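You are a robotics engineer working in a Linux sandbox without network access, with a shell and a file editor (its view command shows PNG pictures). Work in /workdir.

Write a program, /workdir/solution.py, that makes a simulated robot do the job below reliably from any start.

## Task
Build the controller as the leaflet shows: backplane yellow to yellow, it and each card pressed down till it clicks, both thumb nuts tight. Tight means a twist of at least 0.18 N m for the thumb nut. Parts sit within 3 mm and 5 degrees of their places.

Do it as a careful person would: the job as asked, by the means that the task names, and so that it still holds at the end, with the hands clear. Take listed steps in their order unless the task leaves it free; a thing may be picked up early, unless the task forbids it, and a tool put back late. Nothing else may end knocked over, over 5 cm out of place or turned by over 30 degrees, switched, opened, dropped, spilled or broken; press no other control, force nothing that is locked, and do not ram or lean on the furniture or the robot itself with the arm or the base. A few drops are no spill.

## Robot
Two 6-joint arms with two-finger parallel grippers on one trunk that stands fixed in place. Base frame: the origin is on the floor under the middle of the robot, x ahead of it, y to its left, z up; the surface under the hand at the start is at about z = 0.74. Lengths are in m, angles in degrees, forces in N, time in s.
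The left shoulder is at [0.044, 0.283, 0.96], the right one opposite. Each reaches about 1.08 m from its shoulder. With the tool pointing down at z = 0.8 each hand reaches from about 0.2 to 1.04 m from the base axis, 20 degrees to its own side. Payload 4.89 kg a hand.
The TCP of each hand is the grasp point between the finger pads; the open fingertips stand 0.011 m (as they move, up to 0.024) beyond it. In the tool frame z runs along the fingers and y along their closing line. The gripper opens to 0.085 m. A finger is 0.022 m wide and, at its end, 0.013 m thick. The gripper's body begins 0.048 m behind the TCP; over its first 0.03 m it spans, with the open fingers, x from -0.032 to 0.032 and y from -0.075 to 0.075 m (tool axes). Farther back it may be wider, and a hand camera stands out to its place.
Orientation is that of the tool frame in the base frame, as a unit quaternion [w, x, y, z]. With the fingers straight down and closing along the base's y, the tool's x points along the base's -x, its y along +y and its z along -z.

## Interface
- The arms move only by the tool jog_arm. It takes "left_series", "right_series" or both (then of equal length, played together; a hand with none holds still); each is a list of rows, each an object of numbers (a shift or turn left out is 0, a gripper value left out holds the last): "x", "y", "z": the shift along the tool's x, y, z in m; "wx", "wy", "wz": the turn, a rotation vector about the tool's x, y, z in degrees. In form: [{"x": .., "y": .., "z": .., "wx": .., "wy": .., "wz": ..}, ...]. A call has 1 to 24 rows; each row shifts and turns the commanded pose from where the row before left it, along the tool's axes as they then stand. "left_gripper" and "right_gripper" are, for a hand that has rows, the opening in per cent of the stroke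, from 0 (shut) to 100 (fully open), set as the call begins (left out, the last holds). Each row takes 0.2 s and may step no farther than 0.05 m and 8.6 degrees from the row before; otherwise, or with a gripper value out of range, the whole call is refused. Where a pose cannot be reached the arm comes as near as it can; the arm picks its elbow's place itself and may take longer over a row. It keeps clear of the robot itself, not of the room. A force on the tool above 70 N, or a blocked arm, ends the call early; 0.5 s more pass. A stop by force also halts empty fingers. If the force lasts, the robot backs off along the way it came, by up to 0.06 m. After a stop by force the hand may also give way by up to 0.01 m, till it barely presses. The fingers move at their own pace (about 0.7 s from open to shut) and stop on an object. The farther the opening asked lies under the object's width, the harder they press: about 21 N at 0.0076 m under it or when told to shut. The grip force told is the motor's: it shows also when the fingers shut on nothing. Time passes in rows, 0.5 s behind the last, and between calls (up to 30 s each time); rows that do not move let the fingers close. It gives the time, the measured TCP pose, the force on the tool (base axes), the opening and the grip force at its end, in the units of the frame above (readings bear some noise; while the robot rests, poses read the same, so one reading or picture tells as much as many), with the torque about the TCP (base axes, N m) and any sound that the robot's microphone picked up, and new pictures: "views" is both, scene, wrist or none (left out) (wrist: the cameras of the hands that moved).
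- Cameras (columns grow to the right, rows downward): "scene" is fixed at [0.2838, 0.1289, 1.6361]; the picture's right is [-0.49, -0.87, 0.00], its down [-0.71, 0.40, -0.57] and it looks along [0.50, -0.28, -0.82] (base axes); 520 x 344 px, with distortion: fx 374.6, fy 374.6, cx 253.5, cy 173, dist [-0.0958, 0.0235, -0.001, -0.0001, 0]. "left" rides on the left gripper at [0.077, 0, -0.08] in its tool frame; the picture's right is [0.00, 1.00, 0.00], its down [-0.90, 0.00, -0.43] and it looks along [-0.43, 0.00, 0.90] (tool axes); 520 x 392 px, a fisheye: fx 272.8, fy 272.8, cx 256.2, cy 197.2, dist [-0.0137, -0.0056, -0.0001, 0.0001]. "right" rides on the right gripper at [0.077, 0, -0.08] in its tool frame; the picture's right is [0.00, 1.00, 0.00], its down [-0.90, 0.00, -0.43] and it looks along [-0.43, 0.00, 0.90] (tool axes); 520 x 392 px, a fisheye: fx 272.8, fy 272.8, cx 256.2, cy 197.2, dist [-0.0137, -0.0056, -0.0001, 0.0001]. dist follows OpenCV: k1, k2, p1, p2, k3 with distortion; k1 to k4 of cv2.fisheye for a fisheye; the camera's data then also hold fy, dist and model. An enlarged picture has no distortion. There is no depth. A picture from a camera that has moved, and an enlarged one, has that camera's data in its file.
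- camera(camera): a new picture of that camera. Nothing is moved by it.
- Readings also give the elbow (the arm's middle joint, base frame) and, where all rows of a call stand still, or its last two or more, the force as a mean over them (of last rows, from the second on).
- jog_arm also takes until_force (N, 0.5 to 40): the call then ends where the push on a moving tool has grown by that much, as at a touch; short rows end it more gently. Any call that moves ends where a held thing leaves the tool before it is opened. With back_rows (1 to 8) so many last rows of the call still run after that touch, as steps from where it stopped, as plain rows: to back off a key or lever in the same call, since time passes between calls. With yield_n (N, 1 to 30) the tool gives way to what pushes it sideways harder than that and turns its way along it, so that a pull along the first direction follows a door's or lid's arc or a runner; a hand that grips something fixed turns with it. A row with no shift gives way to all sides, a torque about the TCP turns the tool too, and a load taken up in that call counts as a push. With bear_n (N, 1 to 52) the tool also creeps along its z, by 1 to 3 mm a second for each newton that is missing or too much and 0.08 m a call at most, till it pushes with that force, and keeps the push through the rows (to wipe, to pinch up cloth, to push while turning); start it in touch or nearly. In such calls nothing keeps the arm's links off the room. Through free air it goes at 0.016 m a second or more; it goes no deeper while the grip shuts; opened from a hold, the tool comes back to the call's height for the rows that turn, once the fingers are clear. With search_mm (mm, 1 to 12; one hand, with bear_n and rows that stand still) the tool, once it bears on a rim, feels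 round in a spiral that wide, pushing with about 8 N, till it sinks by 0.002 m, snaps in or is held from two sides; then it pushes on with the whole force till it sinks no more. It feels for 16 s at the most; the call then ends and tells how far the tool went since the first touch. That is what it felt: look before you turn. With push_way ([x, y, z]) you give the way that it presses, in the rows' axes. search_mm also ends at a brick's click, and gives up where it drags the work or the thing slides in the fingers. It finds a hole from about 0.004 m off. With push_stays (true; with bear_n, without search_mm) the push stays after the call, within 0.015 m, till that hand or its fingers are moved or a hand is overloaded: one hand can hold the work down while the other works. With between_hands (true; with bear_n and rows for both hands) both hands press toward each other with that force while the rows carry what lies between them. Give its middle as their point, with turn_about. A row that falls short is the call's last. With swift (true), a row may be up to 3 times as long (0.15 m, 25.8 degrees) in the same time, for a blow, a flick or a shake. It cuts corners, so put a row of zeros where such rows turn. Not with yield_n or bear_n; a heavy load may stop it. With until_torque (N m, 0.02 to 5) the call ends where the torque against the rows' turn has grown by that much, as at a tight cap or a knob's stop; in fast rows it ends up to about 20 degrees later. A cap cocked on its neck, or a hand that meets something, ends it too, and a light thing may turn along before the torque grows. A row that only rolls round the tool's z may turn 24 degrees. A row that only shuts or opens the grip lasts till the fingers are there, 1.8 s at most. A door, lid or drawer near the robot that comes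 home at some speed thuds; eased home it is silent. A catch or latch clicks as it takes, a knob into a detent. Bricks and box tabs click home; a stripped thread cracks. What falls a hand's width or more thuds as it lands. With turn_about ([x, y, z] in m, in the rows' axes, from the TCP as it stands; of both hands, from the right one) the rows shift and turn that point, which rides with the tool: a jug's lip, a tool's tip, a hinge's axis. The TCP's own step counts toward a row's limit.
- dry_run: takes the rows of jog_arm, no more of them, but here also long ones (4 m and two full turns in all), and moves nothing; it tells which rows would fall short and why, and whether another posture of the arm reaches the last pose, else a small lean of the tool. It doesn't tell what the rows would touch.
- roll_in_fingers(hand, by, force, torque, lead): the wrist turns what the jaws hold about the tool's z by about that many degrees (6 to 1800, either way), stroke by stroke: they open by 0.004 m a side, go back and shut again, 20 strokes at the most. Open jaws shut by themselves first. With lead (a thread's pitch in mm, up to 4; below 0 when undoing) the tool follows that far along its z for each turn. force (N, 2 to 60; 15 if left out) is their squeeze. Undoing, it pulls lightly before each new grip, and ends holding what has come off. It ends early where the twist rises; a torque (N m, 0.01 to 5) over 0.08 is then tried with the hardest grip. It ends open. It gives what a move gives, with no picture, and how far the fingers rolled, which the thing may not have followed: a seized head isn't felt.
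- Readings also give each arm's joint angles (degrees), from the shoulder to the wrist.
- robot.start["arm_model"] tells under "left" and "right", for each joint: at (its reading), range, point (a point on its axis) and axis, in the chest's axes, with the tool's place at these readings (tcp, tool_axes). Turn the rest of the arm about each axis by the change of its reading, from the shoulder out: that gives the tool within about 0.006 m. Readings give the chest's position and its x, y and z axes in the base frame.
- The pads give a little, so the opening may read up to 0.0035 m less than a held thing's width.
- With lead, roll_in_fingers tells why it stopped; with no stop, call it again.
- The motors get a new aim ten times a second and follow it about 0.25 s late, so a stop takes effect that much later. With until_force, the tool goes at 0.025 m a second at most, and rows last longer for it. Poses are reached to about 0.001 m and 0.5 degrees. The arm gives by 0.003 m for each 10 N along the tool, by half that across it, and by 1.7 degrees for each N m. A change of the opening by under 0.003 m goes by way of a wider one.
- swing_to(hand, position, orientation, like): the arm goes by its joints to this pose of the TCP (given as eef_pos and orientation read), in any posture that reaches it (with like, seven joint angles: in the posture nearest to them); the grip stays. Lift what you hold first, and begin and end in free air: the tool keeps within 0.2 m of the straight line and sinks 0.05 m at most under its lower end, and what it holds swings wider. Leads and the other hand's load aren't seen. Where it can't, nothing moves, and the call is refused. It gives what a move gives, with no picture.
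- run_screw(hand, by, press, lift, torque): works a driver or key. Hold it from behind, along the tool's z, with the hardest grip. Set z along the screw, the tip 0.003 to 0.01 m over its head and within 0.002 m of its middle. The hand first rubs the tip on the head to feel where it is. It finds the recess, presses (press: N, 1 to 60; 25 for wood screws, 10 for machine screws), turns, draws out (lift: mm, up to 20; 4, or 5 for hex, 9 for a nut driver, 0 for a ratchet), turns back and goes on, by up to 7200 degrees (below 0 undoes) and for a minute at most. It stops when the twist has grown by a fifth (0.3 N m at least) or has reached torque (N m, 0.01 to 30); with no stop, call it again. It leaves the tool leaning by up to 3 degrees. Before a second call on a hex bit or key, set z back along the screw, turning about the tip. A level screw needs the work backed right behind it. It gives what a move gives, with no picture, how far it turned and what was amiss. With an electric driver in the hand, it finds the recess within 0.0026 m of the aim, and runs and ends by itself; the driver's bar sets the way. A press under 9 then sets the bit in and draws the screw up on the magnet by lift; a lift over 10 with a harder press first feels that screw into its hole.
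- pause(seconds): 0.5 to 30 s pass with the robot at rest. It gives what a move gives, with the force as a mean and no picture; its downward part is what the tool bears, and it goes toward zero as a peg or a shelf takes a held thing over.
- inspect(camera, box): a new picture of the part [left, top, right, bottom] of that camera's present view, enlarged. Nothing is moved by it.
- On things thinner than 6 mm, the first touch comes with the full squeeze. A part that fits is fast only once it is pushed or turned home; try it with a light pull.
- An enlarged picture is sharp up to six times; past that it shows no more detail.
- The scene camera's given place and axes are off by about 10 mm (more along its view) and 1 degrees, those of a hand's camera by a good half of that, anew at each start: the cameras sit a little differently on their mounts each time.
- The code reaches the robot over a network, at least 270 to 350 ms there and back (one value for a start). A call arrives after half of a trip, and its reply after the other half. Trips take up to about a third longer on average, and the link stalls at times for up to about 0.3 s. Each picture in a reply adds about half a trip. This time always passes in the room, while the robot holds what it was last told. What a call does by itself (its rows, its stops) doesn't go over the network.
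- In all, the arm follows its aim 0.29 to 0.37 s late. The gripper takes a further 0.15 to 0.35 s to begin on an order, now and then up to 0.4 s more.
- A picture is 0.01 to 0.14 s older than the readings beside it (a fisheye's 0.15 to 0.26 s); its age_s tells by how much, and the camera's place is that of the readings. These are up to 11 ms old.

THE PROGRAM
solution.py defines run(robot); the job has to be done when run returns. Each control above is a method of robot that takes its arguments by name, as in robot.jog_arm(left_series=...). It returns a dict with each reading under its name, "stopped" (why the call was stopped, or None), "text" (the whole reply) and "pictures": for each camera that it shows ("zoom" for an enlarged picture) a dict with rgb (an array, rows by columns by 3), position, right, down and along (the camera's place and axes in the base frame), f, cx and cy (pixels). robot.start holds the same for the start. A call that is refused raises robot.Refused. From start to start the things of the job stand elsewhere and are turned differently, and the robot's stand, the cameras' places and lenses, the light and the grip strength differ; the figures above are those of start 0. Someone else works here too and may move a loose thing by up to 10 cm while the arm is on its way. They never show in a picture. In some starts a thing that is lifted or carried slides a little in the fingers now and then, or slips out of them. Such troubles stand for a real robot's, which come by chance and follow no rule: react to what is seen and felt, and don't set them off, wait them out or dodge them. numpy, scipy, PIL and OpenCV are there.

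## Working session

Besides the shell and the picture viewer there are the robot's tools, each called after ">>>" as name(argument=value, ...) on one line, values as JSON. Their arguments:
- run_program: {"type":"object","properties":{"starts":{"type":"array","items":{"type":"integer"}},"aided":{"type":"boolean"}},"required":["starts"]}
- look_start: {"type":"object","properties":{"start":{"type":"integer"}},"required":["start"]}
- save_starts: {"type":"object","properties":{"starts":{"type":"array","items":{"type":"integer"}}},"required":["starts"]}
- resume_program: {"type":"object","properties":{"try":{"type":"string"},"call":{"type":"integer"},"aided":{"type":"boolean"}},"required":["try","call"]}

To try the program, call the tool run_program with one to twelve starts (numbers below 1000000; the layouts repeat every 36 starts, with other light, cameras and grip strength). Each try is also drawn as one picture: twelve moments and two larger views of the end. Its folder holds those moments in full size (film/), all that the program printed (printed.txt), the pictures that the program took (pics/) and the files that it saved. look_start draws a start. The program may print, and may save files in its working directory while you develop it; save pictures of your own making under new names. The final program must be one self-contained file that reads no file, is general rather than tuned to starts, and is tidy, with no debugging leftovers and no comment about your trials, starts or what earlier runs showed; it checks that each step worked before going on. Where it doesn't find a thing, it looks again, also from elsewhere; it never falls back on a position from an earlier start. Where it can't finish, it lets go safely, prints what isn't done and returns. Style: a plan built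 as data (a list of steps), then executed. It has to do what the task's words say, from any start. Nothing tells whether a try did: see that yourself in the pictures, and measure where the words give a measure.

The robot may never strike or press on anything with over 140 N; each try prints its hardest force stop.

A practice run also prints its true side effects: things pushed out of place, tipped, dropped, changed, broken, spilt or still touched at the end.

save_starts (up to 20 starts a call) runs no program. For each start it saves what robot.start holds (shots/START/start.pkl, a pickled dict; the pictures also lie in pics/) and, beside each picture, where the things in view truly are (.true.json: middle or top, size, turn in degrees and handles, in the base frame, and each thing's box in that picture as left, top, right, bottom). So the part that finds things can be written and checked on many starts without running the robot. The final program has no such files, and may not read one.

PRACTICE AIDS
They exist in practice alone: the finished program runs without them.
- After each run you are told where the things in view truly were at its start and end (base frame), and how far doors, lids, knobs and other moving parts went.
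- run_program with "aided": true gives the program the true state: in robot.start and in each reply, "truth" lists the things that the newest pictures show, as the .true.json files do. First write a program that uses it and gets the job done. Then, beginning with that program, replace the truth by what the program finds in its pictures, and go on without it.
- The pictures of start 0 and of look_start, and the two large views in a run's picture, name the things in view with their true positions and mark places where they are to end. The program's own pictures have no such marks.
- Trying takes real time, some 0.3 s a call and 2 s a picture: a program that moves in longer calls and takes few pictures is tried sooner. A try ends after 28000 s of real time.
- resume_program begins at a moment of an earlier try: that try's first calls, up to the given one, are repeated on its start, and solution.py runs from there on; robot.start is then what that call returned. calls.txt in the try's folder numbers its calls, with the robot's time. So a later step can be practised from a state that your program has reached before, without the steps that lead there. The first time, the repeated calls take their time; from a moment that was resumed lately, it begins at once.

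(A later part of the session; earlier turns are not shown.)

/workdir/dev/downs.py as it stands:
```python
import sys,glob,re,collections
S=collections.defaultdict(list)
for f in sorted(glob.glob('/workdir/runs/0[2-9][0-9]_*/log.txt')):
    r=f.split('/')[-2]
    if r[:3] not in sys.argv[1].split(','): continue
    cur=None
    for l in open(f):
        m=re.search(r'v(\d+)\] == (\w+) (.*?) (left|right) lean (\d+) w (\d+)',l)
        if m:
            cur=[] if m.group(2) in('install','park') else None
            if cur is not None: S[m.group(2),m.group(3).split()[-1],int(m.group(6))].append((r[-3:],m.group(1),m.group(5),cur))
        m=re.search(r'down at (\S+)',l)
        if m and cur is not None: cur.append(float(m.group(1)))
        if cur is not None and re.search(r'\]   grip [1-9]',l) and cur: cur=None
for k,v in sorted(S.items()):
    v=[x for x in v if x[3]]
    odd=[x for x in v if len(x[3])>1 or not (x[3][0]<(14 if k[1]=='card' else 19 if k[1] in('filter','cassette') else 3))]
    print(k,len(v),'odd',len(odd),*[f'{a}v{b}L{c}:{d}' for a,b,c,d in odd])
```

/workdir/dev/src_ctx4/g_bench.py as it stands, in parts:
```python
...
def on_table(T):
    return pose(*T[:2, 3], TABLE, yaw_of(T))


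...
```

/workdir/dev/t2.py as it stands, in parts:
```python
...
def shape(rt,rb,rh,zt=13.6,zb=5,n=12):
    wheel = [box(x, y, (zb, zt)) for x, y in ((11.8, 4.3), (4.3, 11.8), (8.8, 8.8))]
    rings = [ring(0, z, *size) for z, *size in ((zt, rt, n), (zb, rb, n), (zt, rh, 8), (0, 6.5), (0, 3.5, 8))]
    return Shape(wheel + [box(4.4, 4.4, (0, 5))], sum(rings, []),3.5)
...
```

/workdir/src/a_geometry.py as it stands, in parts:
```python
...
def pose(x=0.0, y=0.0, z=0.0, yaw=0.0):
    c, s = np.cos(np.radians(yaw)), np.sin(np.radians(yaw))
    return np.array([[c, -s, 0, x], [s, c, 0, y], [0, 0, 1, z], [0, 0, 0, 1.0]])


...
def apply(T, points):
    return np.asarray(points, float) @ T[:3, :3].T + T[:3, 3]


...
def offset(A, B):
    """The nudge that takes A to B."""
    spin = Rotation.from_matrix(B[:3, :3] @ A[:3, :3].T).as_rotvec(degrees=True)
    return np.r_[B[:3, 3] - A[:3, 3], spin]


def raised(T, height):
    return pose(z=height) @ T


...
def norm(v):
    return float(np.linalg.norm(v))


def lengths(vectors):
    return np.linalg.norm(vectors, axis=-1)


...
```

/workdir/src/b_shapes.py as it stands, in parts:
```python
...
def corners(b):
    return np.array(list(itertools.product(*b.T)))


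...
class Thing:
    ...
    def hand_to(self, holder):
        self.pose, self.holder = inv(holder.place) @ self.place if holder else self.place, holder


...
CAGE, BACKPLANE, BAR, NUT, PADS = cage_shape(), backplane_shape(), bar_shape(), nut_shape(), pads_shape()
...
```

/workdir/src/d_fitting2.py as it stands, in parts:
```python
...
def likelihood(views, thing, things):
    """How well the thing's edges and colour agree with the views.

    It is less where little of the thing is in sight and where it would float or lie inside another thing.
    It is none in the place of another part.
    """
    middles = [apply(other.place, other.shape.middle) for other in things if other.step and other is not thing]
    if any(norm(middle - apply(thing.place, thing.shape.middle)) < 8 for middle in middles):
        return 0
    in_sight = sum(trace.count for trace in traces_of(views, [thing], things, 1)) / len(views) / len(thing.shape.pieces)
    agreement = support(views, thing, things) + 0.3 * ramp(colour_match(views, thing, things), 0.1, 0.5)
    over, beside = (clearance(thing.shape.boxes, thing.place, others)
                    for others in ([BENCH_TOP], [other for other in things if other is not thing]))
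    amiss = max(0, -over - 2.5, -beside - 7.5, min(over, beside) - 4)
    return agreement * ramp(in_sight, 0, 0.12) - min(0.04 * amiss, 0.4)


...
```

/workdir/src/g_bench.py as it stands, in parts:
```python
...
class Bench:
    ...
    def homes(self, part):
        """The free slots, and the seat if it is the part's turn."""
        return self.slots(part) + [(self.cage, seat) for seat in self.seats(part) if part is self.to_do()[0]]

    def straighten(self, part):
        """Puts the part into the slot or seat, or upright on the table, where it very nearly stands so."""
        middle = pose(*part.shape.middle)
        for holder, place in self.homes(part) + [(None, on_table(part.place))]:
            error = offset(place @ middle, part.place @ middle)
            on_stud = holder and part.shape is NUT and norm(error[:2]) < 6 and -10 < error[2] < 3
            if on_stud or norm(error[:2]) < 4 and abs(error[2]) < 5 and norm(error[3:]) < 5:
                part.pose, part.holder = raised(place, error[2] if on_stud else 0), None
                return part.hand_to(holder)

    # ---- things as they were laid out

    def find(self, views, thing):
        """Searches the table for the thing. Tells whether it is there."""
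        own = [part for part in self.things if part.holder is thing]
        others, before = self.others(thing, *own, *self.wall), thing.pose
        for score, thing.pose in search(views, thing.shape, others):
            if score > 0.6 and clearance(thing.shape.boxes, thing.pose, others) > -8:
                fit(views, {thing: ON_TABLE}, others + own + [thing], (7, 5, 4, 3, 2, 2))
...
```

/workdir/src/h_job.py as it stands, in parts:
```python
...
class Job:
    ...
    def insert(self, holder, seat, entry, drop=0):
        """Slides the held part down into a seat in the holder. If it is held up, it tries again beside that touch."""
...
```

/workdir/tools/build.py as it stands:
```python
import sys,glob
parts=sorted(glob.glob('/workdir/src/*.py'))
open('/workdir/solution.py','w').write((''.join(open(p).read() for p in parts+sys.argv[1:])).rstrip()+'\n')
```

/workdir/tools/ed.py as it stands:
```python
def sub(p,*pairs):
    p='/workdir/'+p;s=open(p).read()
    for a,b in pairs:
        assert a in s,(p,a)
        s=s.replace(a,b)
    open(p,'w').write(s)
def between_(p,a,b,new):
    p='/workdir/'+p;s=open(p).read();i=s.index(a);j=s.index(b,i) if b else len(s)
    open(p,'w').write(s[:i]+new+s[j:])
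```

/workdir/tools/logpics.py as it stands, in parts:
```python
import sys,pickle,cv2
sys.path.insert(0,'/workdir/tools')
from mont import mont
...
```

```bash
cd /workdir && python3 - <<'E'
import sys; sys.path.insert(0,'/workdir/tools')
from ed import *
sub('src/d_fitting2.py',("amiss = max(0, -over - 2.5,","amiss = max(0, -2 * over - 4,"))
between_('src/g_bench.py','        middle = pose(*part.shape.middle)\n        for holder, place in self.homes','    # ---- things as they were laid out',
'''        points = corners(part.shape.bounds)
        for holder, place in self.homes(part) + [(None, on_table(part.place))]:
            error = offset(place, part.place)
            on_stud = holder and part.shape is NUT and norm(error[:2]) < 6 and -10 < error[2] < 3
            if on_stud or lengths(apply(place, points) - apply(part.place, points)).max() < 7:
                part.pose, part.holder = raised(place, error[2] if on_stud else 0), None
                return part.hand_to(holder)

''')
E
sed -n '/def straighten/,/things as they were/p' src/g_bench.py; grep -h "confirm" runs/0{29,30,32}*/log.txt | grep True | cut -c1-170
```

```text
    def straighten(self, part):
        """Puts the part into the slot or seat, or upright on the table, where it very nearly stands so."""
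        points = corners(part.shape.bounds)
        for holder, place in self.homes(part) + [(None, on_table(part.place))]:
            error = offset(place, part.place)
            on_stud = holder and part.shape is NUT and norm(error[:2]) < 6 and -10 < error[2] < 3
            if on_stud or lengths(apply(place, points) - apply(part.place, points)).max() < 7:
                part.pose, part.holder = raised(place, error[2] if on_stud else 0), None
                return part.hand_to(holder)

    # ---- things as they were laid out
[50 148s v17]   confirm thumb nut True [1006. -148.  754.] yaw 75 tilt 179 holder None err [1.9 0.3 0.1] yaw 3.1 tilt 180 2s
[86 255s v28]   confirm thumb nut True [ 905. -604.  753.] yaw 83 tilt 91 holder None err [-0.8  0.6 -1. ] yaw 2.2 tilt 90 2s
[171 494s v47]   confirm blue card True [978. 106. 744.] yaw 151 tilt 89 holder None err [ 1.  -0.5  0.2] yaw -10.2 tilt 89 4s
[205 596s v58]   confirm blue card True [973. 276. 744.] yaw 175 tilt 89 holder None err [0.1 0.4 0.2] yaw -4.7 tilt 89 5s
[239 700s v69]   confirm blue card True [973. 294. 744.] yaw 177 tilt 88 holder None err [0.3 0.1 0.1] yaw -3.0 tilt 89 4s
[383 1057s v111]   confirm white card True [1066. -259.  787.] yaw -179 tilt 90 holder None err [ 286.9 -272.6   16.6] yaw 74.8 tilt 47 4s
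[49 146s v17]   confirm retaining bar True [ 928. -165.  740.] yaw 79 tilt 0 holder None err [ 1.1 -0.2 -0.1] yaw 0.3 tilt 0 4s
[84 244s v29]   confirm thumb nut True [698. -46. 740.] yaw 75 tilt 0 holder None err [ 1.2  0.  -0.2] yaw -1.7 tilt 0 2s
[135 388s v43]   confirm backplane True [ 761. -508.  740.] yaw -172 tilt 0 holder None err [ 0.2 -0.2 -0.4] yaw -0.1 tilt 0 7s
[380 921s v77]   confirm air filter True [ 795. -341.  744.] yaw 21 tilt 90 holder None err [1.2 0.1 0.2] yaw -39.1 tilt 90 6s
[446 1090s v93]   confirm fan cassette True [ 782. -266.  748.] yaw -99 tilt 0 holder cage err [ 1.7 -0.7 -0.3] yaw 0.4 tilt 0 7s
[61 204s v20]   confirm thumb nut True [758. 250. 740.] yaw 115 tilt 0 holder None err [-1.2 -0.2 -0.2] yaw -25.7 tilt 0 2s
[216 648s v50]   confirm white card True [889. 103. 771.] yaw -98 tilt 71 holder None err [-0.4 -0.6 -0.9] yaw -0.7 tilt 71 4s
[445 1258s v157]   confirm white card True [1023.  170.  786.] yaw -177 tilt 89 holder None err [187.3  19.5  12.6] yaw -86.9 tilt 90 4s
[244 575s v43]   confirm air filter True [ 803. -270.  785.] yaw 119 tilt 68 holder None err [-0.4 -0.2  1.4] yaw 0.2 tilt 68 7s
[395 905s v68]   confirm retaining bar True [807. -28. 742.] yaw -7 tilt 5 holder None err [0.4 1.  1.4] yaw 0.6 tilt 0 4s
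[86 248s v23]   confirm red card True [740.  82. 745.] yaw -90 tilt 0 holder card rack err [ 0.5 -0.5  0.3] yaw -0.1 tilt 2 4s
[146 411s v38]   confirm blue card True [741. 184. 745.] yaw -90 tilt 0 holder card rack err [ 0.6 -1.8  0.3] yaw 0.1 tilt 2 4s
[315 794s v63]   confirm yellow card True [741. 117. 745.] yaw -90 tilt 0 holder card rack err [0.7 0.8 0.3] yaw 0.1 tilt 2 3s
[376 952s v78]   confirm air filter True [ 872. -360.  755.] yaw -5 tilt 91 holder None err [ 0.1  0.7 -0.1] yaw 2.0 tilt 90 5s
[91 264s v34]   confirm thumb nut True [793. 275. 740.] yaw 75 tilt 0 holder None err [-0.9  0.2 -0.2] yaw 18.4 tilt 180 2s
[232 637s v80]   confirm red card True [ 949. -149.  757.] yaw -151 tilt 90 holder None  4s
[333 880s v98]   confirm blue card True [771. 228. 791.] yaw 75 tilt 122 holder None  5s
[367 988s v109]   confirm blue card True [814. 276. 741.] yaw 173 tilt 86 holder None  4s
[401 1093s v120]   confirm blue card True [814. 312. 741.] yaw 177 tilt 86 holder None  4s
[435 1197s v131]   confirm blue card True [815. 294. 741.] yaw -177 tilt 85 holder None  4s
[469 1302s v142]   confirm blue card True [814. 331. 741.] yaw 178 tilt 86 holder None  4s
[503 1407s v153]   confirm blue card True [815. 329. 741.] yaw -171 tilt 86 holder None  5s
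[100 280s v25]   confirm red card True [790. -17. 745.] yaw -90 tilt 0 holder card rack err [-0.4  0.4  0.3] yaw 0.3 tilt 2 4s
[293 702s v55]   confirm air filter True [ 809. -390.  787.] yaw -106 tilt 48 holder None err [-0.7 -0.3  0.1] yaw -0.2 tilt 49 6s
[320 787s v66]   confirm air filter True [ 795. -385.  783.] yaw -107 tilt 34 holder None err [-0.7 -0.1  0.9] yaw -0.0 tilt 35 5s
[390 953s v81]   confirm fan cassette True [ 912. -501.  767.] yaw -94 tilt 15 holder None err [-0.4 -0.1  0.5] yaw 0.0 tilt 15 5s
[546 1440s v102]   confirm thumb nut True [ 732. -158.  740.] yaw 75 tilt 0 holder None err [-2.  -1.2 -0.2] yaw 59.0 tilt 180 2s
[152 376s v29]   confirm white card True [ 719. -171.  776.] yaw 91 tilt 41 holder None err [ 0.5  0.6 -2.2] yaw 0.4 tilt 41 5s
[186 480s v40]   confirm white card True [ 677. -462.  744.] yaw -48 tilt 89 holder None err [-0.9  0.   0.3] yaw 17.3 tilt 89 4s
[216 570s v51]   confirm white card True [ 684. -427.  746.] yaw 20 tilt 88 holder None err [-1.1 -0.5  2.5] yaw 59.3 tilt 89 4s
[250 673s v62]   confirm white card True [ 701. -648.  743.] yaw -40 tilt 88 holder None err [-1.2 -0.2  0.3] yaw 5.5 tilt 89 3s
[349 915s v82]   confirm green card True [753. -14. 775.] yaw 33 tilt 105 holder None err [-0.6  1.8  0.3] yaw 0.6 tilt 104 5s
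[384 1028s v93]   confirm green card True [795. 256. 745.] yaw -22 tilt 89 holder None err [-1.4  0.6  0.6] yaw -23.0 tilt 89 4s
[418 1135s v104]   confirm green card True [814. 257. 743.] yaw 1 tilt 87 holder None err [-1.2 -0.5  0.5] yaw 1.4 tilt 89 4s
[452 1240s v115]   confirm green card True [796. 259. 743.] yaw 3 tilt 88 holder None err [-1.2  0.4  0.1] yaw 5.0 tilt 89 4s
[486 1346s v126]   confirm green card True [742. 257. 745.] yaw 1 tilt 89 holder None err [-1.8 -0.1  0.5] yaw 1.2 tilt 89 4s
[520 1450s v137]   confirm green card True [796. 275. 744.] yaw 16 tilt 89 holder None err [-1.  -0.1  0.4] yaw 16.8 tilt 89 5s
[48 143s v17]   confirm thumb nut True [793. 281. 741.] yaw 113 tilt 6 holder None err [-0.8  0.2  0.4] yaw -30.1 tilt 0 2s
[95 276s v30]   confirm backplane True [ 693. -462.  740.] yaw -86 tilt 0 holder None err [ 0.2 -1.  -0.4] yaw -0.4 tilt 0 8s
[146 427s v46]   confirm red card True [740.  81. 745.] yaw -90 tilt 0 holder card rack err [-0.  -0.9  0.3] yaw -0.0 tilt 2 4s
[329 870s v91]   confirm green card True [1032.  117.  744.] yaw 164 tilt 89 holder None err [0.8 0.  0.2] yaw 6.0 tilt 89 4s
[390 1032s v104]   confirm green card True [ 732. -183.  752.] yaw -80 tilt 19 holder None err [-0.1 -0.3 -1. ] yaw 0.4 tilt 19 6s
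[451 1185s v118]   confirm green card True [831. -59. 753.] yaw -170 tilt 92 holder None err [-1.1  0.4 -0.1] yaw 3.0 tilt 91 4s
[484 1313s v131]   confirm green card True [831. -60. 754.] yaw 8 tilt 92 holder None err [-0.1 -0.   0.6] yaw 1.2 tilt 91 4s
[520 1430s v142]   confirm green card True [834. 294. 743.] yaw -3 tilt 87 holder None err [-0.2 -0.1  0.2] yaw -3.4 tilt 89 5s
[76 228s v22]   confirm backplane True [ 792. -481.  783.] yaw -1 tilt 31 holder None err [-1.5  0.2 -0.2] yaw 0.3 tilt 31 8s
[248 667s v49]   confirm green card True [901. -90. 746.] yaw -78 tilt 89 holder None err [-1.6 -0.3 -0.6] yaw 9.6 tilt 89 4s
[281 778s v62]   confirm green card True [900. -95. 744.] yaw -149 tilt 89 holder None err [0.4 1.1 0.3] yaw 12.7 tilt 89 4s
[314 884s v75]   confirm green card True [899. -96. 744.] yaw -174 tilt 89 holder None err [-0.4 -0.   0.3] yaw -12.1 tilt 89 4s
[348 994s v86]   confirm green card True [ 798. -653.  745.] yaw 98 tilt 89 holder None err [ 0.1 -0.1  0.7] yaw -37.2 tilt 89 5s
[405 1150s v99]   confirm green card True [ 727. -241.  754.] yaw 90 tilt 19 holder None err [-1.9 -0.3  1.1] yaw -0.3 tilt 20 5s
[475 1330s v113]   confirm yellow card True [825.  65. 775.] yaw 180 tilt 102 holder None err [ 0.2  0.2 -1.2] yaw -1.4 tilt 102 5s
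[203 538s v38]   confirm white card True [ 864. -105.  772.] yaw 176 tilt 90 holder None err [-0.1  0.  -0.1] yaw -0.6 tilt 90 4s
[236 643s v51]   confirm white card True [ 859. -113.  745.] yaw -124 tilt 88 holder None err [ 0.   0.3 -1.1] yaw 19.5 tilt 89 4s
[269 744s v64]   confirm white card True [ 858. -114.  744.] yaw -89 tilt 89 holder None err [-0.6 -0.1  0.3] yaw -11.9 tilt 89 4s
[326 903s v78]   confirm green card True [781.  70. 754.] yaw -82 tilt 38 holder None err [-0.7 -0.8 -0.3] yaw -0.1 tilt 38 5s
[51 150s v17]   confirm retaining bar True [ 931. -171.  740.] yaw 79 tilt 0 holder None err [-0.3  1.1 -0.1] yaw 0.2 tilt 0 5s
[100 286s v33]   confirm thumb nut True [990. -94. 740.] yaw 62 tilt 0 holder None err [-1.1  0.3 -0.2] yaw 82.0 tilt 0 2s
[254 656s v59]   confirm white card True [764.  64. 746.] yaw -21 tilt 90 holder None err [-1.6  1.  -0.2] yaw 57.6 tilt 90 4s
[289 766s v72]   confirm white card True [764.  63. 748.] yaw 24 tilt 91 holder None err [-1.6 -0.1  1.2] yaw -76.9 tilt 90 3s
[323 868s v83]   confirm white card True [831. 330. 744.] yaw -174 tilt 89 holder None err [-1.3 -0.3  0.2] yaw 5.4 tilt 89 4s
[366 990s v95]   confirm white card True [ 792. -117.  754.] yaw -84 tilt 19 holder None err [-0.9  1.   0.9] yaw -0.5 tilt 20 6s
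[425 1142s v109]   confirm green card True [789.  98. 740.] yaw -90 tilt 0 holder None err [-0.9  0.1 -4.7] yaw 0.3 tilt 1 4s
[313 780s v57]   confirm green card True [ 803. -209.  755.] yaw -84 tilt 0 holder cage err [-0.4 -0.9 -1.2] yaw -0.4 tilt 0 5s
[215 508s v35]   confirm green card True [837. 127. 748.] yaw -101 tilt 38 holder None err [-0.8  0.3  0. ] yaw 0.6 tilt 39 4s
[385 932s v59]   confirm retaining bar True [ 856. -229.  742.] yaw -140 tilt 7 holder None err [-1.  -0.7  1.9] yaw -0.0 tilt 0 4s
[473 1156s v75]   confirm thumb nut True [ 722. -239.  783.] yaw 2 tilt 92 holder None err [-20.8  -5.   13.9] yaw -9.4 tilt 84 2s
[145 387s v30]   confirm blue card True [789. 136. 745.] yaw -90 tilt 0 holder card rack err [-1.  -0.2  0.3] yaw -0.0 tilt 2 4s
[481 1267s v73]   confirm thumb nut True [ 915. -230.  740.] yaw -0 tilt 0 holder None err [ 0.1  1.3 -0.2] yaw -35.1 tilt 0 2s
[64 190s v19]   confirm retaining bar True [ 922. -424.  777.] yaw -45 tilt 17 holder None err [ 0.2 -0.9  0.6] yaw -0.1 tilt 17 5s
[65 193s v20]   confirm retaining bar True [ 846. -765.  740.] yaw 56 tilt 0 holder None err [ 0.1  0.7 -0.1] yaw 0.5 tilt 0 4s
[303 720s v46]   confirm air filter True [ 774. -449.  743.] yaw -6 tilt 92 holder None err [ 1.3 -0.4 -2.1] yaw -22.2 tilt 90 5s
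[178 458s v35]   confirm white card True [790. -37. 745.] yaw -90 tilt 0 holder card rack err [ 0.2 -2.9  0.3] yaw -0.3 tilt 2 3s
[494 1291s v73]   confirm thumb nut True [ 766. -178.  740.] yaw 99 tilt 0 holder None err [-0.6 -0.6 -0.2] yaw 38.2 tilt 0 2s
[161 427s v32]   confirm white card True [741.  14. 745.] yaw -90 tilt 0 holder card rack err [ 1.  -0.1  0.3] yaw 0.1 tilt 2 5s
[360 880s v59]   confirm air filter True [ 709. -126.  784.] yaw -82 tilt 39 holder None err [-0.  -0.6 -0.3] yaw 0.3 tilt 40 7s
[476 1164s v79]   confirm retaining bar True [ 861. -142.  742.] yaw 66 tilt 6 holder None err [-0.6 -0.8  1.6] yaw 0.5 tilt 0 4s
[515 1273s v90]   confirm retaining bar True [910. -57. 740.] yaw -112 tilt 0 holder None err [-0.1 -1.7 -0.1] yaw 0.2 tilt 0 4s
[48 149s v17]   confirm retaining bar True [ 693. -212.  740.] yaw 80 tilt 0 holder None err [ 0.   1.1 -0.1] yaw -0.2 tilt 0 6s
[81 259s v29]   confirm retaining bar True [ 697. -213.  743.] yaw 80 tilt 14 holder None err [ 2.6 -0.1  2.3] yaw 0.3 tilt 0 4s
[418 1028s v79]   confirm fan cassette True [ 912. -456.  745.] yaw 90 tilt 0 holder cassette stand err [ 2.8 -0.5 -0.3] yaw 0.1 tilt 0 5s
[332 779s v49]   confirm fan cassette True [ 833. -364.  748.] yaw 96 tilt 0 holder None err [ 1.2  0.7 -0.7] yaw 0.4 tilt 0 7s
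[99 294s v29]   confirm retaining bar True [ 989. -213.  740.] yaw -68 tilt 0 holder None err [-0.3 -0.  -0.1] yaw 0.1 tilt 0 4s
[632 1626s v92]   confirm thumb nut True [ 814. -384.  740.] yaw 71 tilt 0 holder None err [-1.   0.6 -0.2] yaw -32.6 tilt 0 2s
[665 1718s v104]   confirm thumb nut True [ 783. -333.  752.] yaw 14 tilt 87 holder None err [ 0.   0.2 -1.7] yaw 2.0 tilt 90 2s
[62 198s v21]   confirm backplane True [ 658. -552.  740.] yaw 84 tilt 0 holder None err [-1.1  0.1 -0.4] yaw 0.7 tilt 0 13s
```

```bash
cd /workdir && python3 tools/build.py dev/hook.py dev/inject.py
```

```text
(no output)
```

>>> run_program(starts=[192,193,194,195,196,197,198,200,201,202,204,205], aided=true)

```text
start 192: the program ran to its end; ended at 326 s after 102 calls; force stops 0; side effects: none; picture: runs/033_start192/film.png
truly, at the start (base frame, m): card cage middle [0.79, -0.281, 0.799], turned 93.0 degrees; fan cassette middle [0.96, -0.505, 0.792], turned -90.0 degrees; air filter middle [0.96, -0.455, 0.792], turned -90.0 degrees; retaining bar middle [0.96, -0.147, 0.745], turned 97.0 degrees; backplane middle [0.788, -0.526, 0.746], turned 19.0 degrees; red plug-in card middle [0.84, 0.029, 0.788], turned -90.0 degrees; blue plug-in card middle [0.84, 0.134, 0.788], turned -90.0 degrees; white plug-in card middle [0.84, -0.036, 0.788], turned -90.0 degrees; green plug-in card middle [0.84, 0.1, 0.788], turned -90.0 degrees; green plug-in card middle [0.84, -0.002, 0.788], turned -90.0 degrees; yellow plug-in card middle [0.84, 0.064, 0.788], turned -90.0 degrees; thumb nut middle [1.018, -0.053, 0.747], turned 3.0 degrees; thumb nut middle [0.726, 0.177, 0.747], turned 119.0 degrees
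truly, at the end (base frame, m): card cage middle [0.79, -0.281, 0.799], turned 93.0 degrees; fan cassette middle [0.96, -0.506, 0.792], turned -90.0 degrees; air filter middle [0.96, -0.455, 0.792], turned -90.0 degrees; retaining bar middle [0.929, -0.564, 0.745], turned 12.0 degrees; backplane middle [0.856, -0.463, 0.775], turned 54.0 degrees; red plug-in card middle [0.84, 0.029, 0.788], turned -90.0 degrees; blue plug-in card middle [0.84, 0.134, 0.788], turned -90.0 degrees; white plug-in card middle [0.84, -0.036, 0.788], turned -90.0 degrees; green plug-in card middle [0.84, 0.1, 0.788], turned -90.0 degrees; green plug-in card middle [0.84, -0.002, 0.788], turned -90.0 degrees; yellow plug-in card middle [0.84, 0.064, 0.788], turned -90.0 degrees; thumb nut middle [0.93, -0.246, 0.747], turned -118.0 degrees; thumb nut middle [0.726, 0.177, 0.747], turned 119.0 degrees
Trouble: the part slipped out of the fingers.
Trouble: the part slipped out of the fingers.
Stopped: the next part is out of reach.
Not done: backplane, red card, blue card, white card, green card, green card, yellow card, air filter, fan cassette, retaining bar, thumb nut, thumb nut

start 193: the program ran to its end; ended at 1585 s after 511 calls; force stops 0; side effects: none; picture: runs/033_start193/film.png
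truly, at the start (base frame, m): card cage middle [0.789, -0.138, 0.799], turned -76.0 degrees; fan cassette middle [0.91, -0.405, 0.792], turned -90.0 degrees; air filter middle [0.91, -0.355, 0.792], turned -90.0 degrees; retaining bar middle [0.96, -0.074, 0.745], turned -90.0 degrees; backplane middle [0.821, -0.518, 0.746], turned -162.0 degrees; red plug-in card middle [0.79, 0.129, 0.788], turned -90.0 degrees; blue plug-in card middle [0.79, 0.234, 0.788], turned -90.0 degrees; white plug-in card middle [0.79, 0.064, 0.788], turned -90.0 degrees; green plug-in card middle [0.79, 0.2, 0.788], turned -90.0 degrees; green plug-in card middle [0.79, 0.098, 0.788], turned -90.0 degrees; yellow plug-in card middle [0.79, 0.164, 0.788], turned -90.0 degrees; thumb nut middle [0.668, 0.062, 0.747], turned -113.0 degrees; thumb nut middle [0.642, -0.006, 0.747], turned 134.0 degrees
truly, at the end (base frame, m): card cage middle [0.788, -0.138, 0.799], turned -76.0 degrees; fan cassette middle [0.807, -0.214, 0.795], turned -76.0 degrees; air filter middle [0.813, -0.24, 0.795], turned -76.0 degrees; retaining bar middle [0.788, -0.139, 0.847], turned -76.0 degrees; backplane middle [0.782, -0.111, 0.757], turned -76.0 degrees; red plug-in card middle [0.766, -0.046, 0.799], turned -76.0 degrees; blue plug-in card middle [0.772, -0.07, 0.799], turned -76.0 degrees; white plug-in card middle [0.779, -0.097, 0.799], turned -76.0 degrees; green plug-in card middle [0.792, -0.152, 0.799], turned -76.0 degrees; green plug-in card middle [0.785, -0.125, 0.799], turned -76.0 degrees; yellow plug-in card middle [0.799, -0.181, 0.799], turned -76.0 degrees; thumb nut middle [0.818, -0.259, 0.859], turned -29.0 degrees; thumb nut middle [0.759, -0.018, 0.859], turned -70.0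 degrees; leaflet middle [1.097, -0.11, 0.873], turned -87.0 degrees
Trouble: the part slipped out of the fingers.
Trouble: the part slipped out of the fingers.
Trouble: the part slipped out of the fingers.
Trouble: the thumb nut needs another grip.

start 194: the program ran to its end; ended at 1501 s after 589 calls; force stops 0; side effects: none; picture: runs/033_start194/film.png
truly, at the start (base frame, m): card cage middle [0.821, -0.241, 0.799], turned -76.0 degrees; fan cassette middle [0.91, -0.505, 0.792], turned -90.0 degrees; air filter middle [0.91, -0.455, 0.792], turned -90.0 degrees; retaining bar middle [1.01, -0.252, 0.745], turned 98.0 degrees; backplane middle [0.733, -0.515, 0.746], turned 14.0 degrees; red plug-in card middle [0.79, 0.029, 0.788], turned -90.0 degrees; blue plug-in card middle [0.79, 0.134, 0.788], turned -90.0 degrees; white plug-in card middle [0.79, -0.036, 0.788], turned -90.0 degrees; green plug-in card middle [0.79, 0.1, 0.788], turned -90.0 degrees; green plug-in card middle [0.79, -0.002, 0.788], turned -90.0 degrees; yellow plug-in card middle [0.79, 0.064, 0.788], turned -90.0 degrees; thumb nut middle [0.683, -0.187, 0.747], turned 79.0 degrees; thumb nut middle [0.675, 0.154, 0.747], turned 146.0 degrees
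truly, at the end (base frame, m): card cage middle [0.821, -0.241, 0.799], turned -76.0 degrees; fan cassette middle [0.84, -0.316, 0.795], turned -76.0 degrees; air filter middle [0.846, -0.341, 0.795], turned -76.0 degrees; retaining bar middle [0.822, -0.24, 0.847], turned 104.0 degrees; backplane middle [0.814, -0.213, 0.757], turned -76.0 degrees; red plug-in card middle [0.798, -0.148, 0.799], turned -76.0 degrees; blue plug-in card middle [0.804, -0.173, 0.799], turned -76.0 degrees; white plug-in card middle [0.811, -0.2, 0.799], turned -76.0 degrees; green plug-in card middle [0.818, -0.227, 0.799], turned -76.0 degrees; green plug-in card middle [0.824, -0.254, 0.799], turned -76.0 degrees; yellow plug-in card middle [0.832, -0.284, 0.799], turned -76.0 degrees; thumb nut middle [0.683, -0.187, 0.747], turned 79.0 degrees; thumb nut middle [0.834, -0.049, 0.759], turned 154.0 degrees; leaflet middle [1.194, -0.267, 0.873], turned -97.0 degrees; short blue capsule middle [0.784, 0.75, 0.825], turned 180.0 degrees
Trouble: the part slipped out of the fingers.
Trouble: the part slipped out of the fingers.
Trouble: the part slipped out of the fingers.
Trouble: the part slipped out of the fingers.
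Trouble: the part slipped out of the fingers.
Trouble: the part slipped out of the fingers.
Trouble: the part slipped out of the fingers.

start 195: the program ran to its end; ended at 1503 s after 524 calls; force stops 0; side effects: none; picture: runs/033_start195/film.png
truly, at the start (base frame, m): card cage middle [0.81, -0.102, 0.799], turned -77.0 degrees; fan cassette middle [0.91, -0.405, 0.792], turned -90.0 degrees; air filter middle [0.91, -0.355, 0.792], turned -90.0 degrees; retaining bar middle [0.934, -0.195, 0.745], turned -90.0 degrees; backplane middle [0.719, -0.413, 0.746], turned 108.0 degrees; red plug-in card middle [0.79, 0.129, 0.788], turned -90.0 degrees; blue plug-in card middle [0.79, 0.234, 0.788], turned -90.0 degrees; white plug-in card middle [0.79, 0.064, 0.788], turned -90.0 degrees; green plug-in card middle [0.79, 0.2, 0.788], turned -90.0 degrees; green plug-in card middle [0.79, 0.098, 0.788], turned -90.0 degrees; yellow plug-in card middle [0.79, 0.164, 0.788], turned -90.0 degrees; thumb nut middle [0.977, -0.153, 0.747], turned -77.0 degrees; thumb nut middle [0.671, -0.13, 0.747], turned 3.0 degrees
truly, at the end (base frame, m): card cage middle [0.772, -0.118, 0.799], turned -78.0 degrees; fan cassette middle [0.91, -0.405, 0.792], turned -90.0 degrees; air filter middle [0.91, -0.355, 0.792], turned -90.0 degrees; retaining bar middle [0.936, -0.195, 0.745], turned -91.0 degrees; backplane middle [0.766, -0.091, 0.757], turned -78.0 degrees; red plug-in card middle [0.752, -0.025, 0.799], turned -78.0 degrees; blue plug-in card middle [0.757, -0.05, 0.799], turned -78.0 degrees; white plug-in card middle [0.763, -0.077, 0.799], turned -78.0 degrees; green plug-in card middle [0.769, -0.105, 0.799], turned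 -78.0 degrees; green plug-in card middle [0.876, 0.007, 0.745], turned -166.0 degrees; yellow plug-in card middle [0.79, 0.164, 0.788], turned -90.0 degrees; thumb nut middle [0.75, -0.666, 0.747], turned 99.0 degrees; thumb nut middle [0.671, -0.13, 0.747], turned 3.0 degrees; leaflet middle [1.133, -0.049, 0.873], turned -89.0 degrees
Trouble: the part slipped out of the fingers.
Trouble: the part slipped out of the fingers.
Trouble: the part slipped out of the fingers.
Trouble: the green card is not in its seat.
Trouble: the part slipped out of the fingers.

start 196: the program ran to its end; ended at 1566 s after 498 calls; force stops 0; side effects: none; picture: runs/033_start196/film.png
truly, at the start (base frame, m): card cage middle [0.719, -0.211, 0.799], turned -81.0 degrees; fan cassette middle [0.86, -0.505, 0.792], turned -90.0 degrees; air filter middle [0.86, -0.455, 0.792], turned -90.0 degrees; retaining bar middle [0.862, -0.274, 0.745], turned 86.0 degrees; backplane middle [0.708, -0.612, 0.746], turned -69.0 degrees; red plug-in card middle [0.74, 0.029, 0.788], turned -90.0 degrees; blue plug-in card middle [0.74, 0.134, 0.788], turned -90.0 degrees; white plug-in card middle [0.74, -0.036, 0.788], turned -90.0 degrees; green plug-in card middle [0.74, 0.1, 0.788], turned -90.0 degrees; green plug-in card middle [0.74, -0.002, 0.788], turned -90.0 degrees; yellow plug-in card middle [0.74, 0.064, 0.788], turned -90.0 degrees; thumb nut middle [0.836, -0.065, 0.747], turned -34.0 degrees; thumb nut middle [0.904, 0.019, 0.747], turned 11.0 degrees
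truly, at the end (base frame, m): card cage middle [0.718, -0.211, 0.799], turned -81.0 degrees; fan cassette middle [0.73, -0.288, 0.795], turned -81.0 degrees; air filter middle [0.735, -0.314, 0.795], turned -81.0 degrees; retaining bar middle [0.718, -0.21, 0.847], turned 99.0 degrees; backplane middle [0.714, -0.183, 0.757], turned -81.0 degrees; red plug-in card middle [0.703, -0.117, 0.799], turned -81.0 degrees; blue plug-in card middle [0.707, -0.142, 0.799], turned -81.0 degrees; white plug-in card middle [0.712, -0.169, 0.799], turned -81.0 degrees; green plug-in card middle [0.716, -0.197, 0.799], turned -81.0 degrees; green plug-in card middle [0.72, -0.225, 0.799], turned -81.0 degrees; yellow plug-in card middle [0.725, -0.255, 0.799], turned -81.0 degrees; thumb nut middle [0.699, -0.088, 0.859], turned 81.0 degrees; thumb nut middle [0.738, -0.333, 0.859], turned 162.0 degrees; leaflet middle [1.115, -0.188, 0.873], turned -88.0 degrees; short blue capsule middle [0.734, 0.75, 0.825], turned -180.0 degrees
Trouble: the part slipped out of the fingers.
Trouble: the part slipped out of the fingers.
Trouble: the part slipped out of the fingers.
Trouble: the part slipped out of the fingers.
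Trouble: the thumb nut lay elsewhere.

start 197: the program ran to its end; ended at 1502 s after 574 calls; force stops 0; side effects: none; picture: runs/033_start197/film.png
truly, at the start (base frame, m): card cage middle [0.792, -0.189, 0.799], turned -99.0 degrees; fan cassette middle [0.91, -0.455, 0.792], turned -90.0 degrees; air filter middle [0.91, -0.405, 0.792], turned -90.0 degrees; retaining bar middle [0.931, -0.142, 0.745], turned 83.0 degrees; backplane middle [0.759, -0.533, 0.746], turned -178.0 degrees; red plug-in card middle [0.79, 0.079, 0.788], turned -90.0 degrees; blue plug-in card middle [0.79, 0.184, 0.788], turned -90.0 degrees; white plug-in card middle [0.79, 0.014, 0.788], turned -90.0 degrees; green plug-in card middle [0.79, 0.15, 0.788], turned -90.0 degrees; green plug-in card middle [0.79, 0.048, 0.788], turned -90.0 degrees; yellow plug-in card middle [0.79, 0.114, 0.788], turned -90.0 degrees; thumb nut middle [0.937, 0.179, 0.747], turned -98.0 degrees; thumb nut middle [0.953, -0.311, 0.747], turned -93.0 degrees
truly, at the end (base frame, m): card cage middle [0.792, -0.189, 0.799], turned -99.0 degrees; fan cassette middle [0.78, -0.266, 0.795], turned -99.0 degrees; air filter middle [0.776, -0.292, 0.795], turned -99.0 degrees; retaining bar middle [0.838, -0.641, 0.745], turned 0.0 degrees; backplane middle [0.796, -0.161, 0.757], turned -99.0 degrees; red plug-in card middle [0.807, -0.095, 0.799], turned -99.0 degrees; blue plug-in card middle [0.803, -0.119, 0.799], turned -99.0 degrees; white plug-in card middle [0.798, -0.147, 0.799], turned -99.0 degrees; green plug-in card middle [0.794, -0.175, 0.799], turned -99.0 degrees; green plug-in card middle [0.79, -0.202, 0.799], turned -99.0 degrees; yellow plug-in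 card middle [0.785, -0.232, 0.799], turned -99.0 degrees; thumb nut middle [0.805, -0.483, 0.747], turned -110.0 degrees; thumb nut middle [0.953, -0.311, 0.747], turned -93.0 degrees
Trouble: the part slipped out of the fingers.
Trouble: the part slipped out of the fingers.
Trouble: the part slipped out of the fingers.
Trouble: the part slipped out of the fingers.
Trouble: the part slipped out of the fingers.

start 198: the program ran to its end; ended at 1493 s after 540 calls; force stops 0; side effects: none; picture: runs/033_start198/film.png
truly, at the start (base frame, m): card cage middle [0.769, -0.129, 0.799], turned 87.0 degrees; fan cassette middle [0.91, -0.355, 0.792], turned -90.0 degrees; air filter middle [0.91, -0.305, 0.792], turned -90.0 degrees; retaining bar middle [0.915, 0.068, 0.745], turned 88.0 degrees; backplane middle [0.802, -0.49, 0.746], turned 179.0 degrees; red plug-in card middle [0.79, 0.179, 0.788], turned -90.0 degrees; blue plug-in card middle [0.79, 0.284, 0.788], turned -90.0 degrees; white plug-in card middle [0.79, 0.114, 0.788], turned -90.0 degrees; green plug-in card middle [0.79, 0.25, 0.788], turned -90.0 degrees; green plug-in card middle [0.79, 0.148, 0.788], turned -90.0 degrees; yellow plug-in card middle [0.79, 0.214, 0.788], turned -90.0 degrees; thumb nut middle [1.044, 0.209, 0.747], turned -26.0 degrees; thumb nut middle [0.841, 0.365, 0.747], turned -169.0 degrees
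truly, at the end (base frame, m): card cage middle [0.767, -0.13, 0.799], turned 86.0 degrees; fan cassette middle [0.773, -0.051, 0.795], turned 86.0 degrees; air filter middle [0.774, -0.025, 0.795], turned 86.0 degrees; retaining bar middle [0.768, -0.129, 0.847], turned 86.0 degrees; backplane middle [0.765, -0.158, 0.757], turned 86.0 degrees; red plug-in card middle [0.761, -0.224, 0.799], turned 86.0 degrees; blue plug-in card middle [0.763, -0.199, 0.799], turned 86.0 degrees; white plug-in card middle [0.765, -0.171, 0.799], turned 86.0 degrees; green plug-in card middle [0.768, -0.116, 0.799], turned 86.0 degrees; green plug-in card middle [0.766, -0.144, 0.799], turned 86.0 degrees; yellow plug-in card middle [0.77, -0.085, 0.799], turned 86.0 degrees; thumb nut middle [0.776, -0.006, 0.859], turned 113.0 degrees; thumb nut middle [0.759, -0.253, 0.859], turned 11.0 degrees
Trouble: the part slipped out of the fingers.
Trouble: the thumb nut lay elsewhere.
Not done: 1 latch(es) not heard to click

start 200: the program ran to its end; ended at 1509 s after 549 calls; force stops 0; side effects: none; picture: runs/033_start200/film.png
truly, at the start (base frame, m): card cage middle [0.841, -0.151, 0.799], turned -90.0 degrees; fan cassette middle [0.96, -0.455, 0.792], turned -90.0 degrees; air filter middle [0.96, -0.405, 0.792], turned -90.0 degrees; retaining bar middle [1.005, -0.098, 0.745], turned -72.0 degrees; backplane middle [0.771, -0.474, 0.746], turned 97.0 degrees; red plug-in card middle [0.84, 0.079, 0.788], turned -90.0 degrees; blue plug-in card middle [0.84, 0.184, 0.788], turned -90.0 degrees; white plug-in card middle [0.84, 0.014, 0.788], turned -90.0 degrees; green plug-in card middle [0.84, 0.15, 0.788], turned -90.0 degrees;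 green plug-in card middle [0.84, 0.048, 0.788], turned -90.0 degrees; yellow plug-in card middle [0.84, 0.114, 0.788], turned -90.0 degrees; thumb nut middle [0.743, -0.025, 0.747], turned 54.0 degrees; thumb nut middle [0.748, -0.167, 0.747], turned 85.0 degrees
truly, at the end (base frame, m): card cage middle [0.766, -0.151, 0.799], turned -89.0 degrees; fan cassette middle [0.96, -0.455, 0.792], turned -90.0 degrees; air filter middle [0.96, -0.405, 0.792], turned -90.0 degrees; retaining bar middle [0.898, -0.146, 0.745], turned -77.0 degrees; backplane middle [0.766, -0.123, 0.757], turned -89.0 degrees; red plug-in card middle [0.765, -0.056, 0.799], turned -89.0 degrees; blue plug-in card middle [0.766, -0.081, 0.799], turned -89.0 degrees; white plug-in card middle [0.766, -0.109, 0.799], turned -89.0 degrees; green plug-in card middle [0.766, -0.166, 0.805], turned 91.0 degrees; green plug-in card middle [0.766, -0.137, 0.799], turned -89.0 degrees; yellow plug-in card middle [0.84, 0.114, 0.788], turned -90.0 degrees; thumb nut middle [0.733, 0.149, 0.747], turned 54.0 degrees; thumb nut middle [0.875, -0.32, 0.747], turned -110.0 degrees
Trouble: the part slipped out of the fingers.
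Trouble: the fingers missed the thumb nut.
Trouble: the retaining bar lay elsewhere.
Trouble: the part slipped out of the fingers.
Trouble: the part slipped out of the fingers.
Trouble: the part slipped out of the fingers.
Trouble: the green card is not in its seat.

start 201: the program ran to its end; ended at 1503 s after 513 calls; force stops 0; side effects: none; picture: runs/033_start201/film.png
truly, at the start (base frame, m): card cage middle [0.792, -0.243, 0.799], turned -82.0 degrees; fan cassette middle [0.91, -0.505, 0.792], turned -90.0 degrees; air filter middle [0.91, -0.455, 0.792], turned -90.0 degrees; retaining bar middle [0.895, -0.214, 0.745], turned -91.0 degrees; backplane middle [0.823, -0.63, 0.746], turned 32.0 degrees; red plug-in card middle [0.79, 0.029, 0.788], turned -90.0 degrees; blue plug-in card middle [0.79, 0.134, 0.788], turned -90.0 degrees; white plug-in card middle [0.79, -0.036, 0.788], turned -90.0 degrees; green plug-in card middle [0.79, 0.1, 0.788], turned -90.0 degrees; green plug-in card middle [0.79, -0.002, 0.788], turned -90.0 degrees; yellow plug-in card middle [0.79, 0.064, 0.788], turned -90.0 degrees; thumb nut middle [0.966, -0.084, 0.747], turned -46.0 degrees; thumb nut middle [0.952, 0.033, 0.747], turned 163.0 degrees
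truly, at the end (base frame, m): card cage middle [0.768, -0.243, 0.799], turned -81.0 degrees; fan cassette middle [0.91, -0.505, 0.792], turned -90.0 degrees; air filter middle [0.91, -0.455, 0.792], turned -90.0 degrees; retaining bar middle [0.916, -0.214, 0.745], turned -79.0 degrees; backplane middle [0.763, -0.215, 0.757], turned -81.0 degrees; red plug-in card middle [0.753, -0.149, 0.799], turned -81.0 degrees; blue plug-in card middle [0.757, -0.174, 0.799], turned -81.0 degrees; white plug-in card middle [0.761, -0.201, 0.799], turned -81.0 degrees; green plug-in card middle [0.766, -0.229, 0.799], turned -81.0 degrees; green plug-in card middle [0.768, -0.607, 0.745], turned -120.0 degrees; yellow plug-in card middle [0.79, 0.064, 0.788], turned -90.0 degrees; thumb nut middle [0.781, -0.48, 0.747], turned 153.0 degrees; thumb nut middle [0.841, 0.221, 0.747], turned 163.0 degrees; short blue capsule middle [0.784, 0.75, 0.825], turned 180.0 degrees
Trouble: the part slipped out of the fingers.
Trouble: the part slipped out of the fingers.
Trouble: the part slipped out of the fingers.
Trouble: the part slipped out of the fingers.
Trouble: the part slipped out of the fingers.
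Trouble: the part slipped out of the fingers.
Trouble: the fingers missed the green card.
Trouble: the fingers missed the green card.

start 202: the program ran to its end; ended at 1574 s after 537 calls; force stops 0; side effects: none; picture: runs/033_start202/film.png
truly, at the start (base frame, m): card cage middle [0.75, -0.199, 0.799], turned -80.0 degrees; fan cassette middle [0.86, -0.455, 0.792], turned -90.0 degrees; air filter middle [0.86, -0.405, 0.792], turned -90.0 degrees; retaining bar middle [0.81, -0.028, 0.745], turned 180.0 degrees; backplane middle [0.688, -0.517, 0.746], turned 38.0 degrees; red plug-in card middle [0.74, 0.079, 0.788], turned -90.0 degrees; blue plug-in card middle [0.74, 0.184, 0.788], turned -90.0 degrees; white plug-in card middle [0.74, 0.014, 0.788], turned -90.0 degrees; green plug-in card middle [0.74, 0.15, 0.788], turned -90.0 degrees; green plug-in card middle [0.74, 0.048, 0.788], turned -90.0 degrees; yellow plug-in card middle [0.74, 0.114, 0.788], turned -90.0 degrees; thumb nut middle [0.933, -0.282, 0.747], turned 131.0 degrees; thumb nut middle [0.89, 0.097, 0.747], turned -166.0 degrees
truly, at the end (base frame, m): card cage middle [0.75, -0.199, 0.799], turned -80.0 degrees; fan cassette middle [0.764, -0.276, 0.795], turned -80.0 degrees; air filter middle [0.767, -0.302, 0.795], turned -80.0 degrees; retaining bar middle [0.749, -0.198, 0.847], turned 100.0 degrees; backplane middle [0.745, -0.172, 0.757], turned -80.0 degrees; red plug-in card middle [0.733, -0.106, 0.799], turned -80.0 degrees; blue plug-in card middle [0.738, -0.13, 0.799], turned -80.0 degrees; white plug-in card middle [0.743, -0.158, 0.799], turned -80.0 degrees; green plug-in card middle [0.748, -0.185, 0.799], turned -80.0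 degrees; green plug-in card middle [0.752, -0.213, 0.799], turned -80.0 degrees; yellow plug-in card middle [0.758, -0.243, 0.799], turned -80.0 degrees; thumb nut middle [0.771, -0.321, 0.859], turned -80.0 degrees; thumb nut middle [0.729, -0.077, 0.859], turned -13.0 degrees; leaflet middle [1.119, -0.229, 0.873], turned -82.0 degrees; short blue capsule middle [0.734, 0.8, 0.825], turned -180.0 degrees
Trouble: the part slipped out of the fingers.
Trouble: the part slipped out of the fingers.
Trouble: the part slipped out of the fingers.
Trouble: the part slipped out of the fingers.
Trouble: the part slipped out of the fingers.

start 204: the program ran to its end; ended at 1558 s after 522 calls; force stops 0; side effects: none; picture: runs/033_start204/film.png
truly, at the start (base frame, m): card cage middle [0.709, -0.234, 0.799], turned 105.0 degrees; fan cassette middle [0.86, -0.455, 0.792], turned -90.0 degrees; air filter middle [0.86, -0.405, 0.792], turned -90.0 degrees; retaining bar middle [0.88, -0.212, 0.745], turned -97.0 degrees; backplane middle [0.704, -0.501, 0.746], turned -69.0 degrees; red plug-in card middle [0.74, 0.079, 0.788], turned -90.0 degrees; blue plug-in card middle [0.74, 0.184, 0.788], turned -90.0 degrees; white plug-in card middle [0.74, 0.014, 0.788], turned -90.0 degrees; green plug-in card middle [0.74, 0.15, 0.788], turned -90.0 degrees; green plug-in card middle [0.74, 0.048, 0.788], turned -90.0 degrees; yellow plug-in card middle [0.74, 0.114, 0.788], turned -90.0 degrees; thumb nut middle [0.941, -0.108, 0.747], turned 167.0 degrees; thumb nut middle [0.947, -0.277, 0.747], turned -106.0 degrees
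truly, at the end (base frame, m): card cage middle [0.708, -0.233, 0.799], turned 105.0 degrees; fan cassette middle [0.687, -0.158, 0.795], turned 105.0 degrees; air filter middle [0.681, -0.133, 0.795], turned 105.0 degrees; retaining bar middle [0.709, -0.233, 0.847], turned 105.0 degrees; backplane middle [0.715, -0.26, 0.757], turned 105.0 degrees; red plug-in card middle [0.733, -0.325, 0.799], turned 105.0 degrees; blue plug-in card middle [0.726, -0.301, 0.799], turned 105.0 degrees; white plug-in card middle [0.719, -0.274, 0.799], turned 105.0 degrees; green plug-in card middle [0.704, -0.22, 0.799], turned 105.0 degrees; green plug-in card middle [0.711, -0.247, 0.799], turned 105.0 degrees; yellow plug-in card middle [0.696, -0.19, 0.799], turned 105.0 degrees; thumb nut middle [0.74, -0.353, 0.859], turned -75.0 degrees; thumb nut middle [0.676, -0.113, 0.859], turned 67.0 degrees; leaflet middle [1.114, -0.189, 0.873], turned -90.0 degrees; short blue capsule middle [0.734, 0.8, 0.825], turned -180.0 degrees
Trouble: the blue card needs another grip.
Trouble: the part slipped out of the fingers.
Trouble: the part slipped out of the fingers.
Trouble: the part slipped out of the fingers.

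start 205: the program ran to its end; ended at 1308 s after 421 calls; force stops 0; side effects: none; picture: runs/033_start205/film.png
truly, at the start (base frame, m): card cage middle [0.707, -0.12, 0.799], turned 95.0 degrees; fan cassette middle [0.86, -0.405, 0.792], turned -90.0 degrees; air filter middle [0.86, -0.355, 0.792], turned -90.0 degrees; retaining bar middle [0.955, -0.186, 0.745], turned 103.0 degrees; backplane middle [0.713, -0.398, 0.746], turned -60.0 degrees; red plug-in card middle [0.74, 0.129, 0.788], turned -90.0 degrees; blue plug-in card middle [0.74, 0.234, 0.788], turned -90.0 degrees; white plug-in card middle [0.74, 0.064, 0.788], turned -90.0 degrees; green plug-in card middle [0.74, 0.2, 0.788], turned -90.0 degrees; green plug-in card middle [0.74, 0.098, 0.788], turned -90.0 degrees; yellow plug-in card middle [0.74, 0.164, 0.788], turned -90.0 degrees; thumb nut middle [0.868, 0.014, 0.747], turned 128.0 degrees; thumb nut middle [0.848, 0.214, 0.747], turned -89.0 degrees
truly, at the end (base frame, m): card cage middle [0.707, -0.12, 0.799], turned 95.0 degrees; fan cassette middle [0.86, -0.405, 0.792], turned -90.0 degrees; air filter middle [0.86, -0.355, 0.792], turned -90.0 degrees; retaining bar middle [0.838, -0.668, 0.745], turned -177.0 degrees; backplane middle [0.709, -0.148, 0.757], turned 95.0 degrees; red plug-in card middle [0.715, -0.215, 0.799], turned 95.0 degrees; blue plug-in card middle [0.713, -0.19, 0.799], turned 95.0 degrees; white plug-in card middle [0.711, -0.162, 0.799], turned 95.0 degrees; green plug-in card middle [0.745, 0.203, 0.779], turned -84.0 degrees; green plug-in card middle [0.74, 0.098, 0.788], turned -90.0 degrees; yellow plug-in card middle [0.74, 0.163, 0.788], turned -90.0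 degrees; thumb nut middle [0.868, 0.014, 0.747], turned 128.0 degrees; thumb nut middle [0.839, -0.05, 0.747], turned 17.0 degrees
Trouble: the part slipped out of the fingers.
Trouble: the part slipped out of the fingers.
Trouble: the part slipped out of the fingers.
Trouble: the part slipped out of the fingers.
Stopped: the next part is out of reach.
Not done: green card, green card, yellow card, air filter, fan cassette, retaining bar, thumb nut, thumb nut
```

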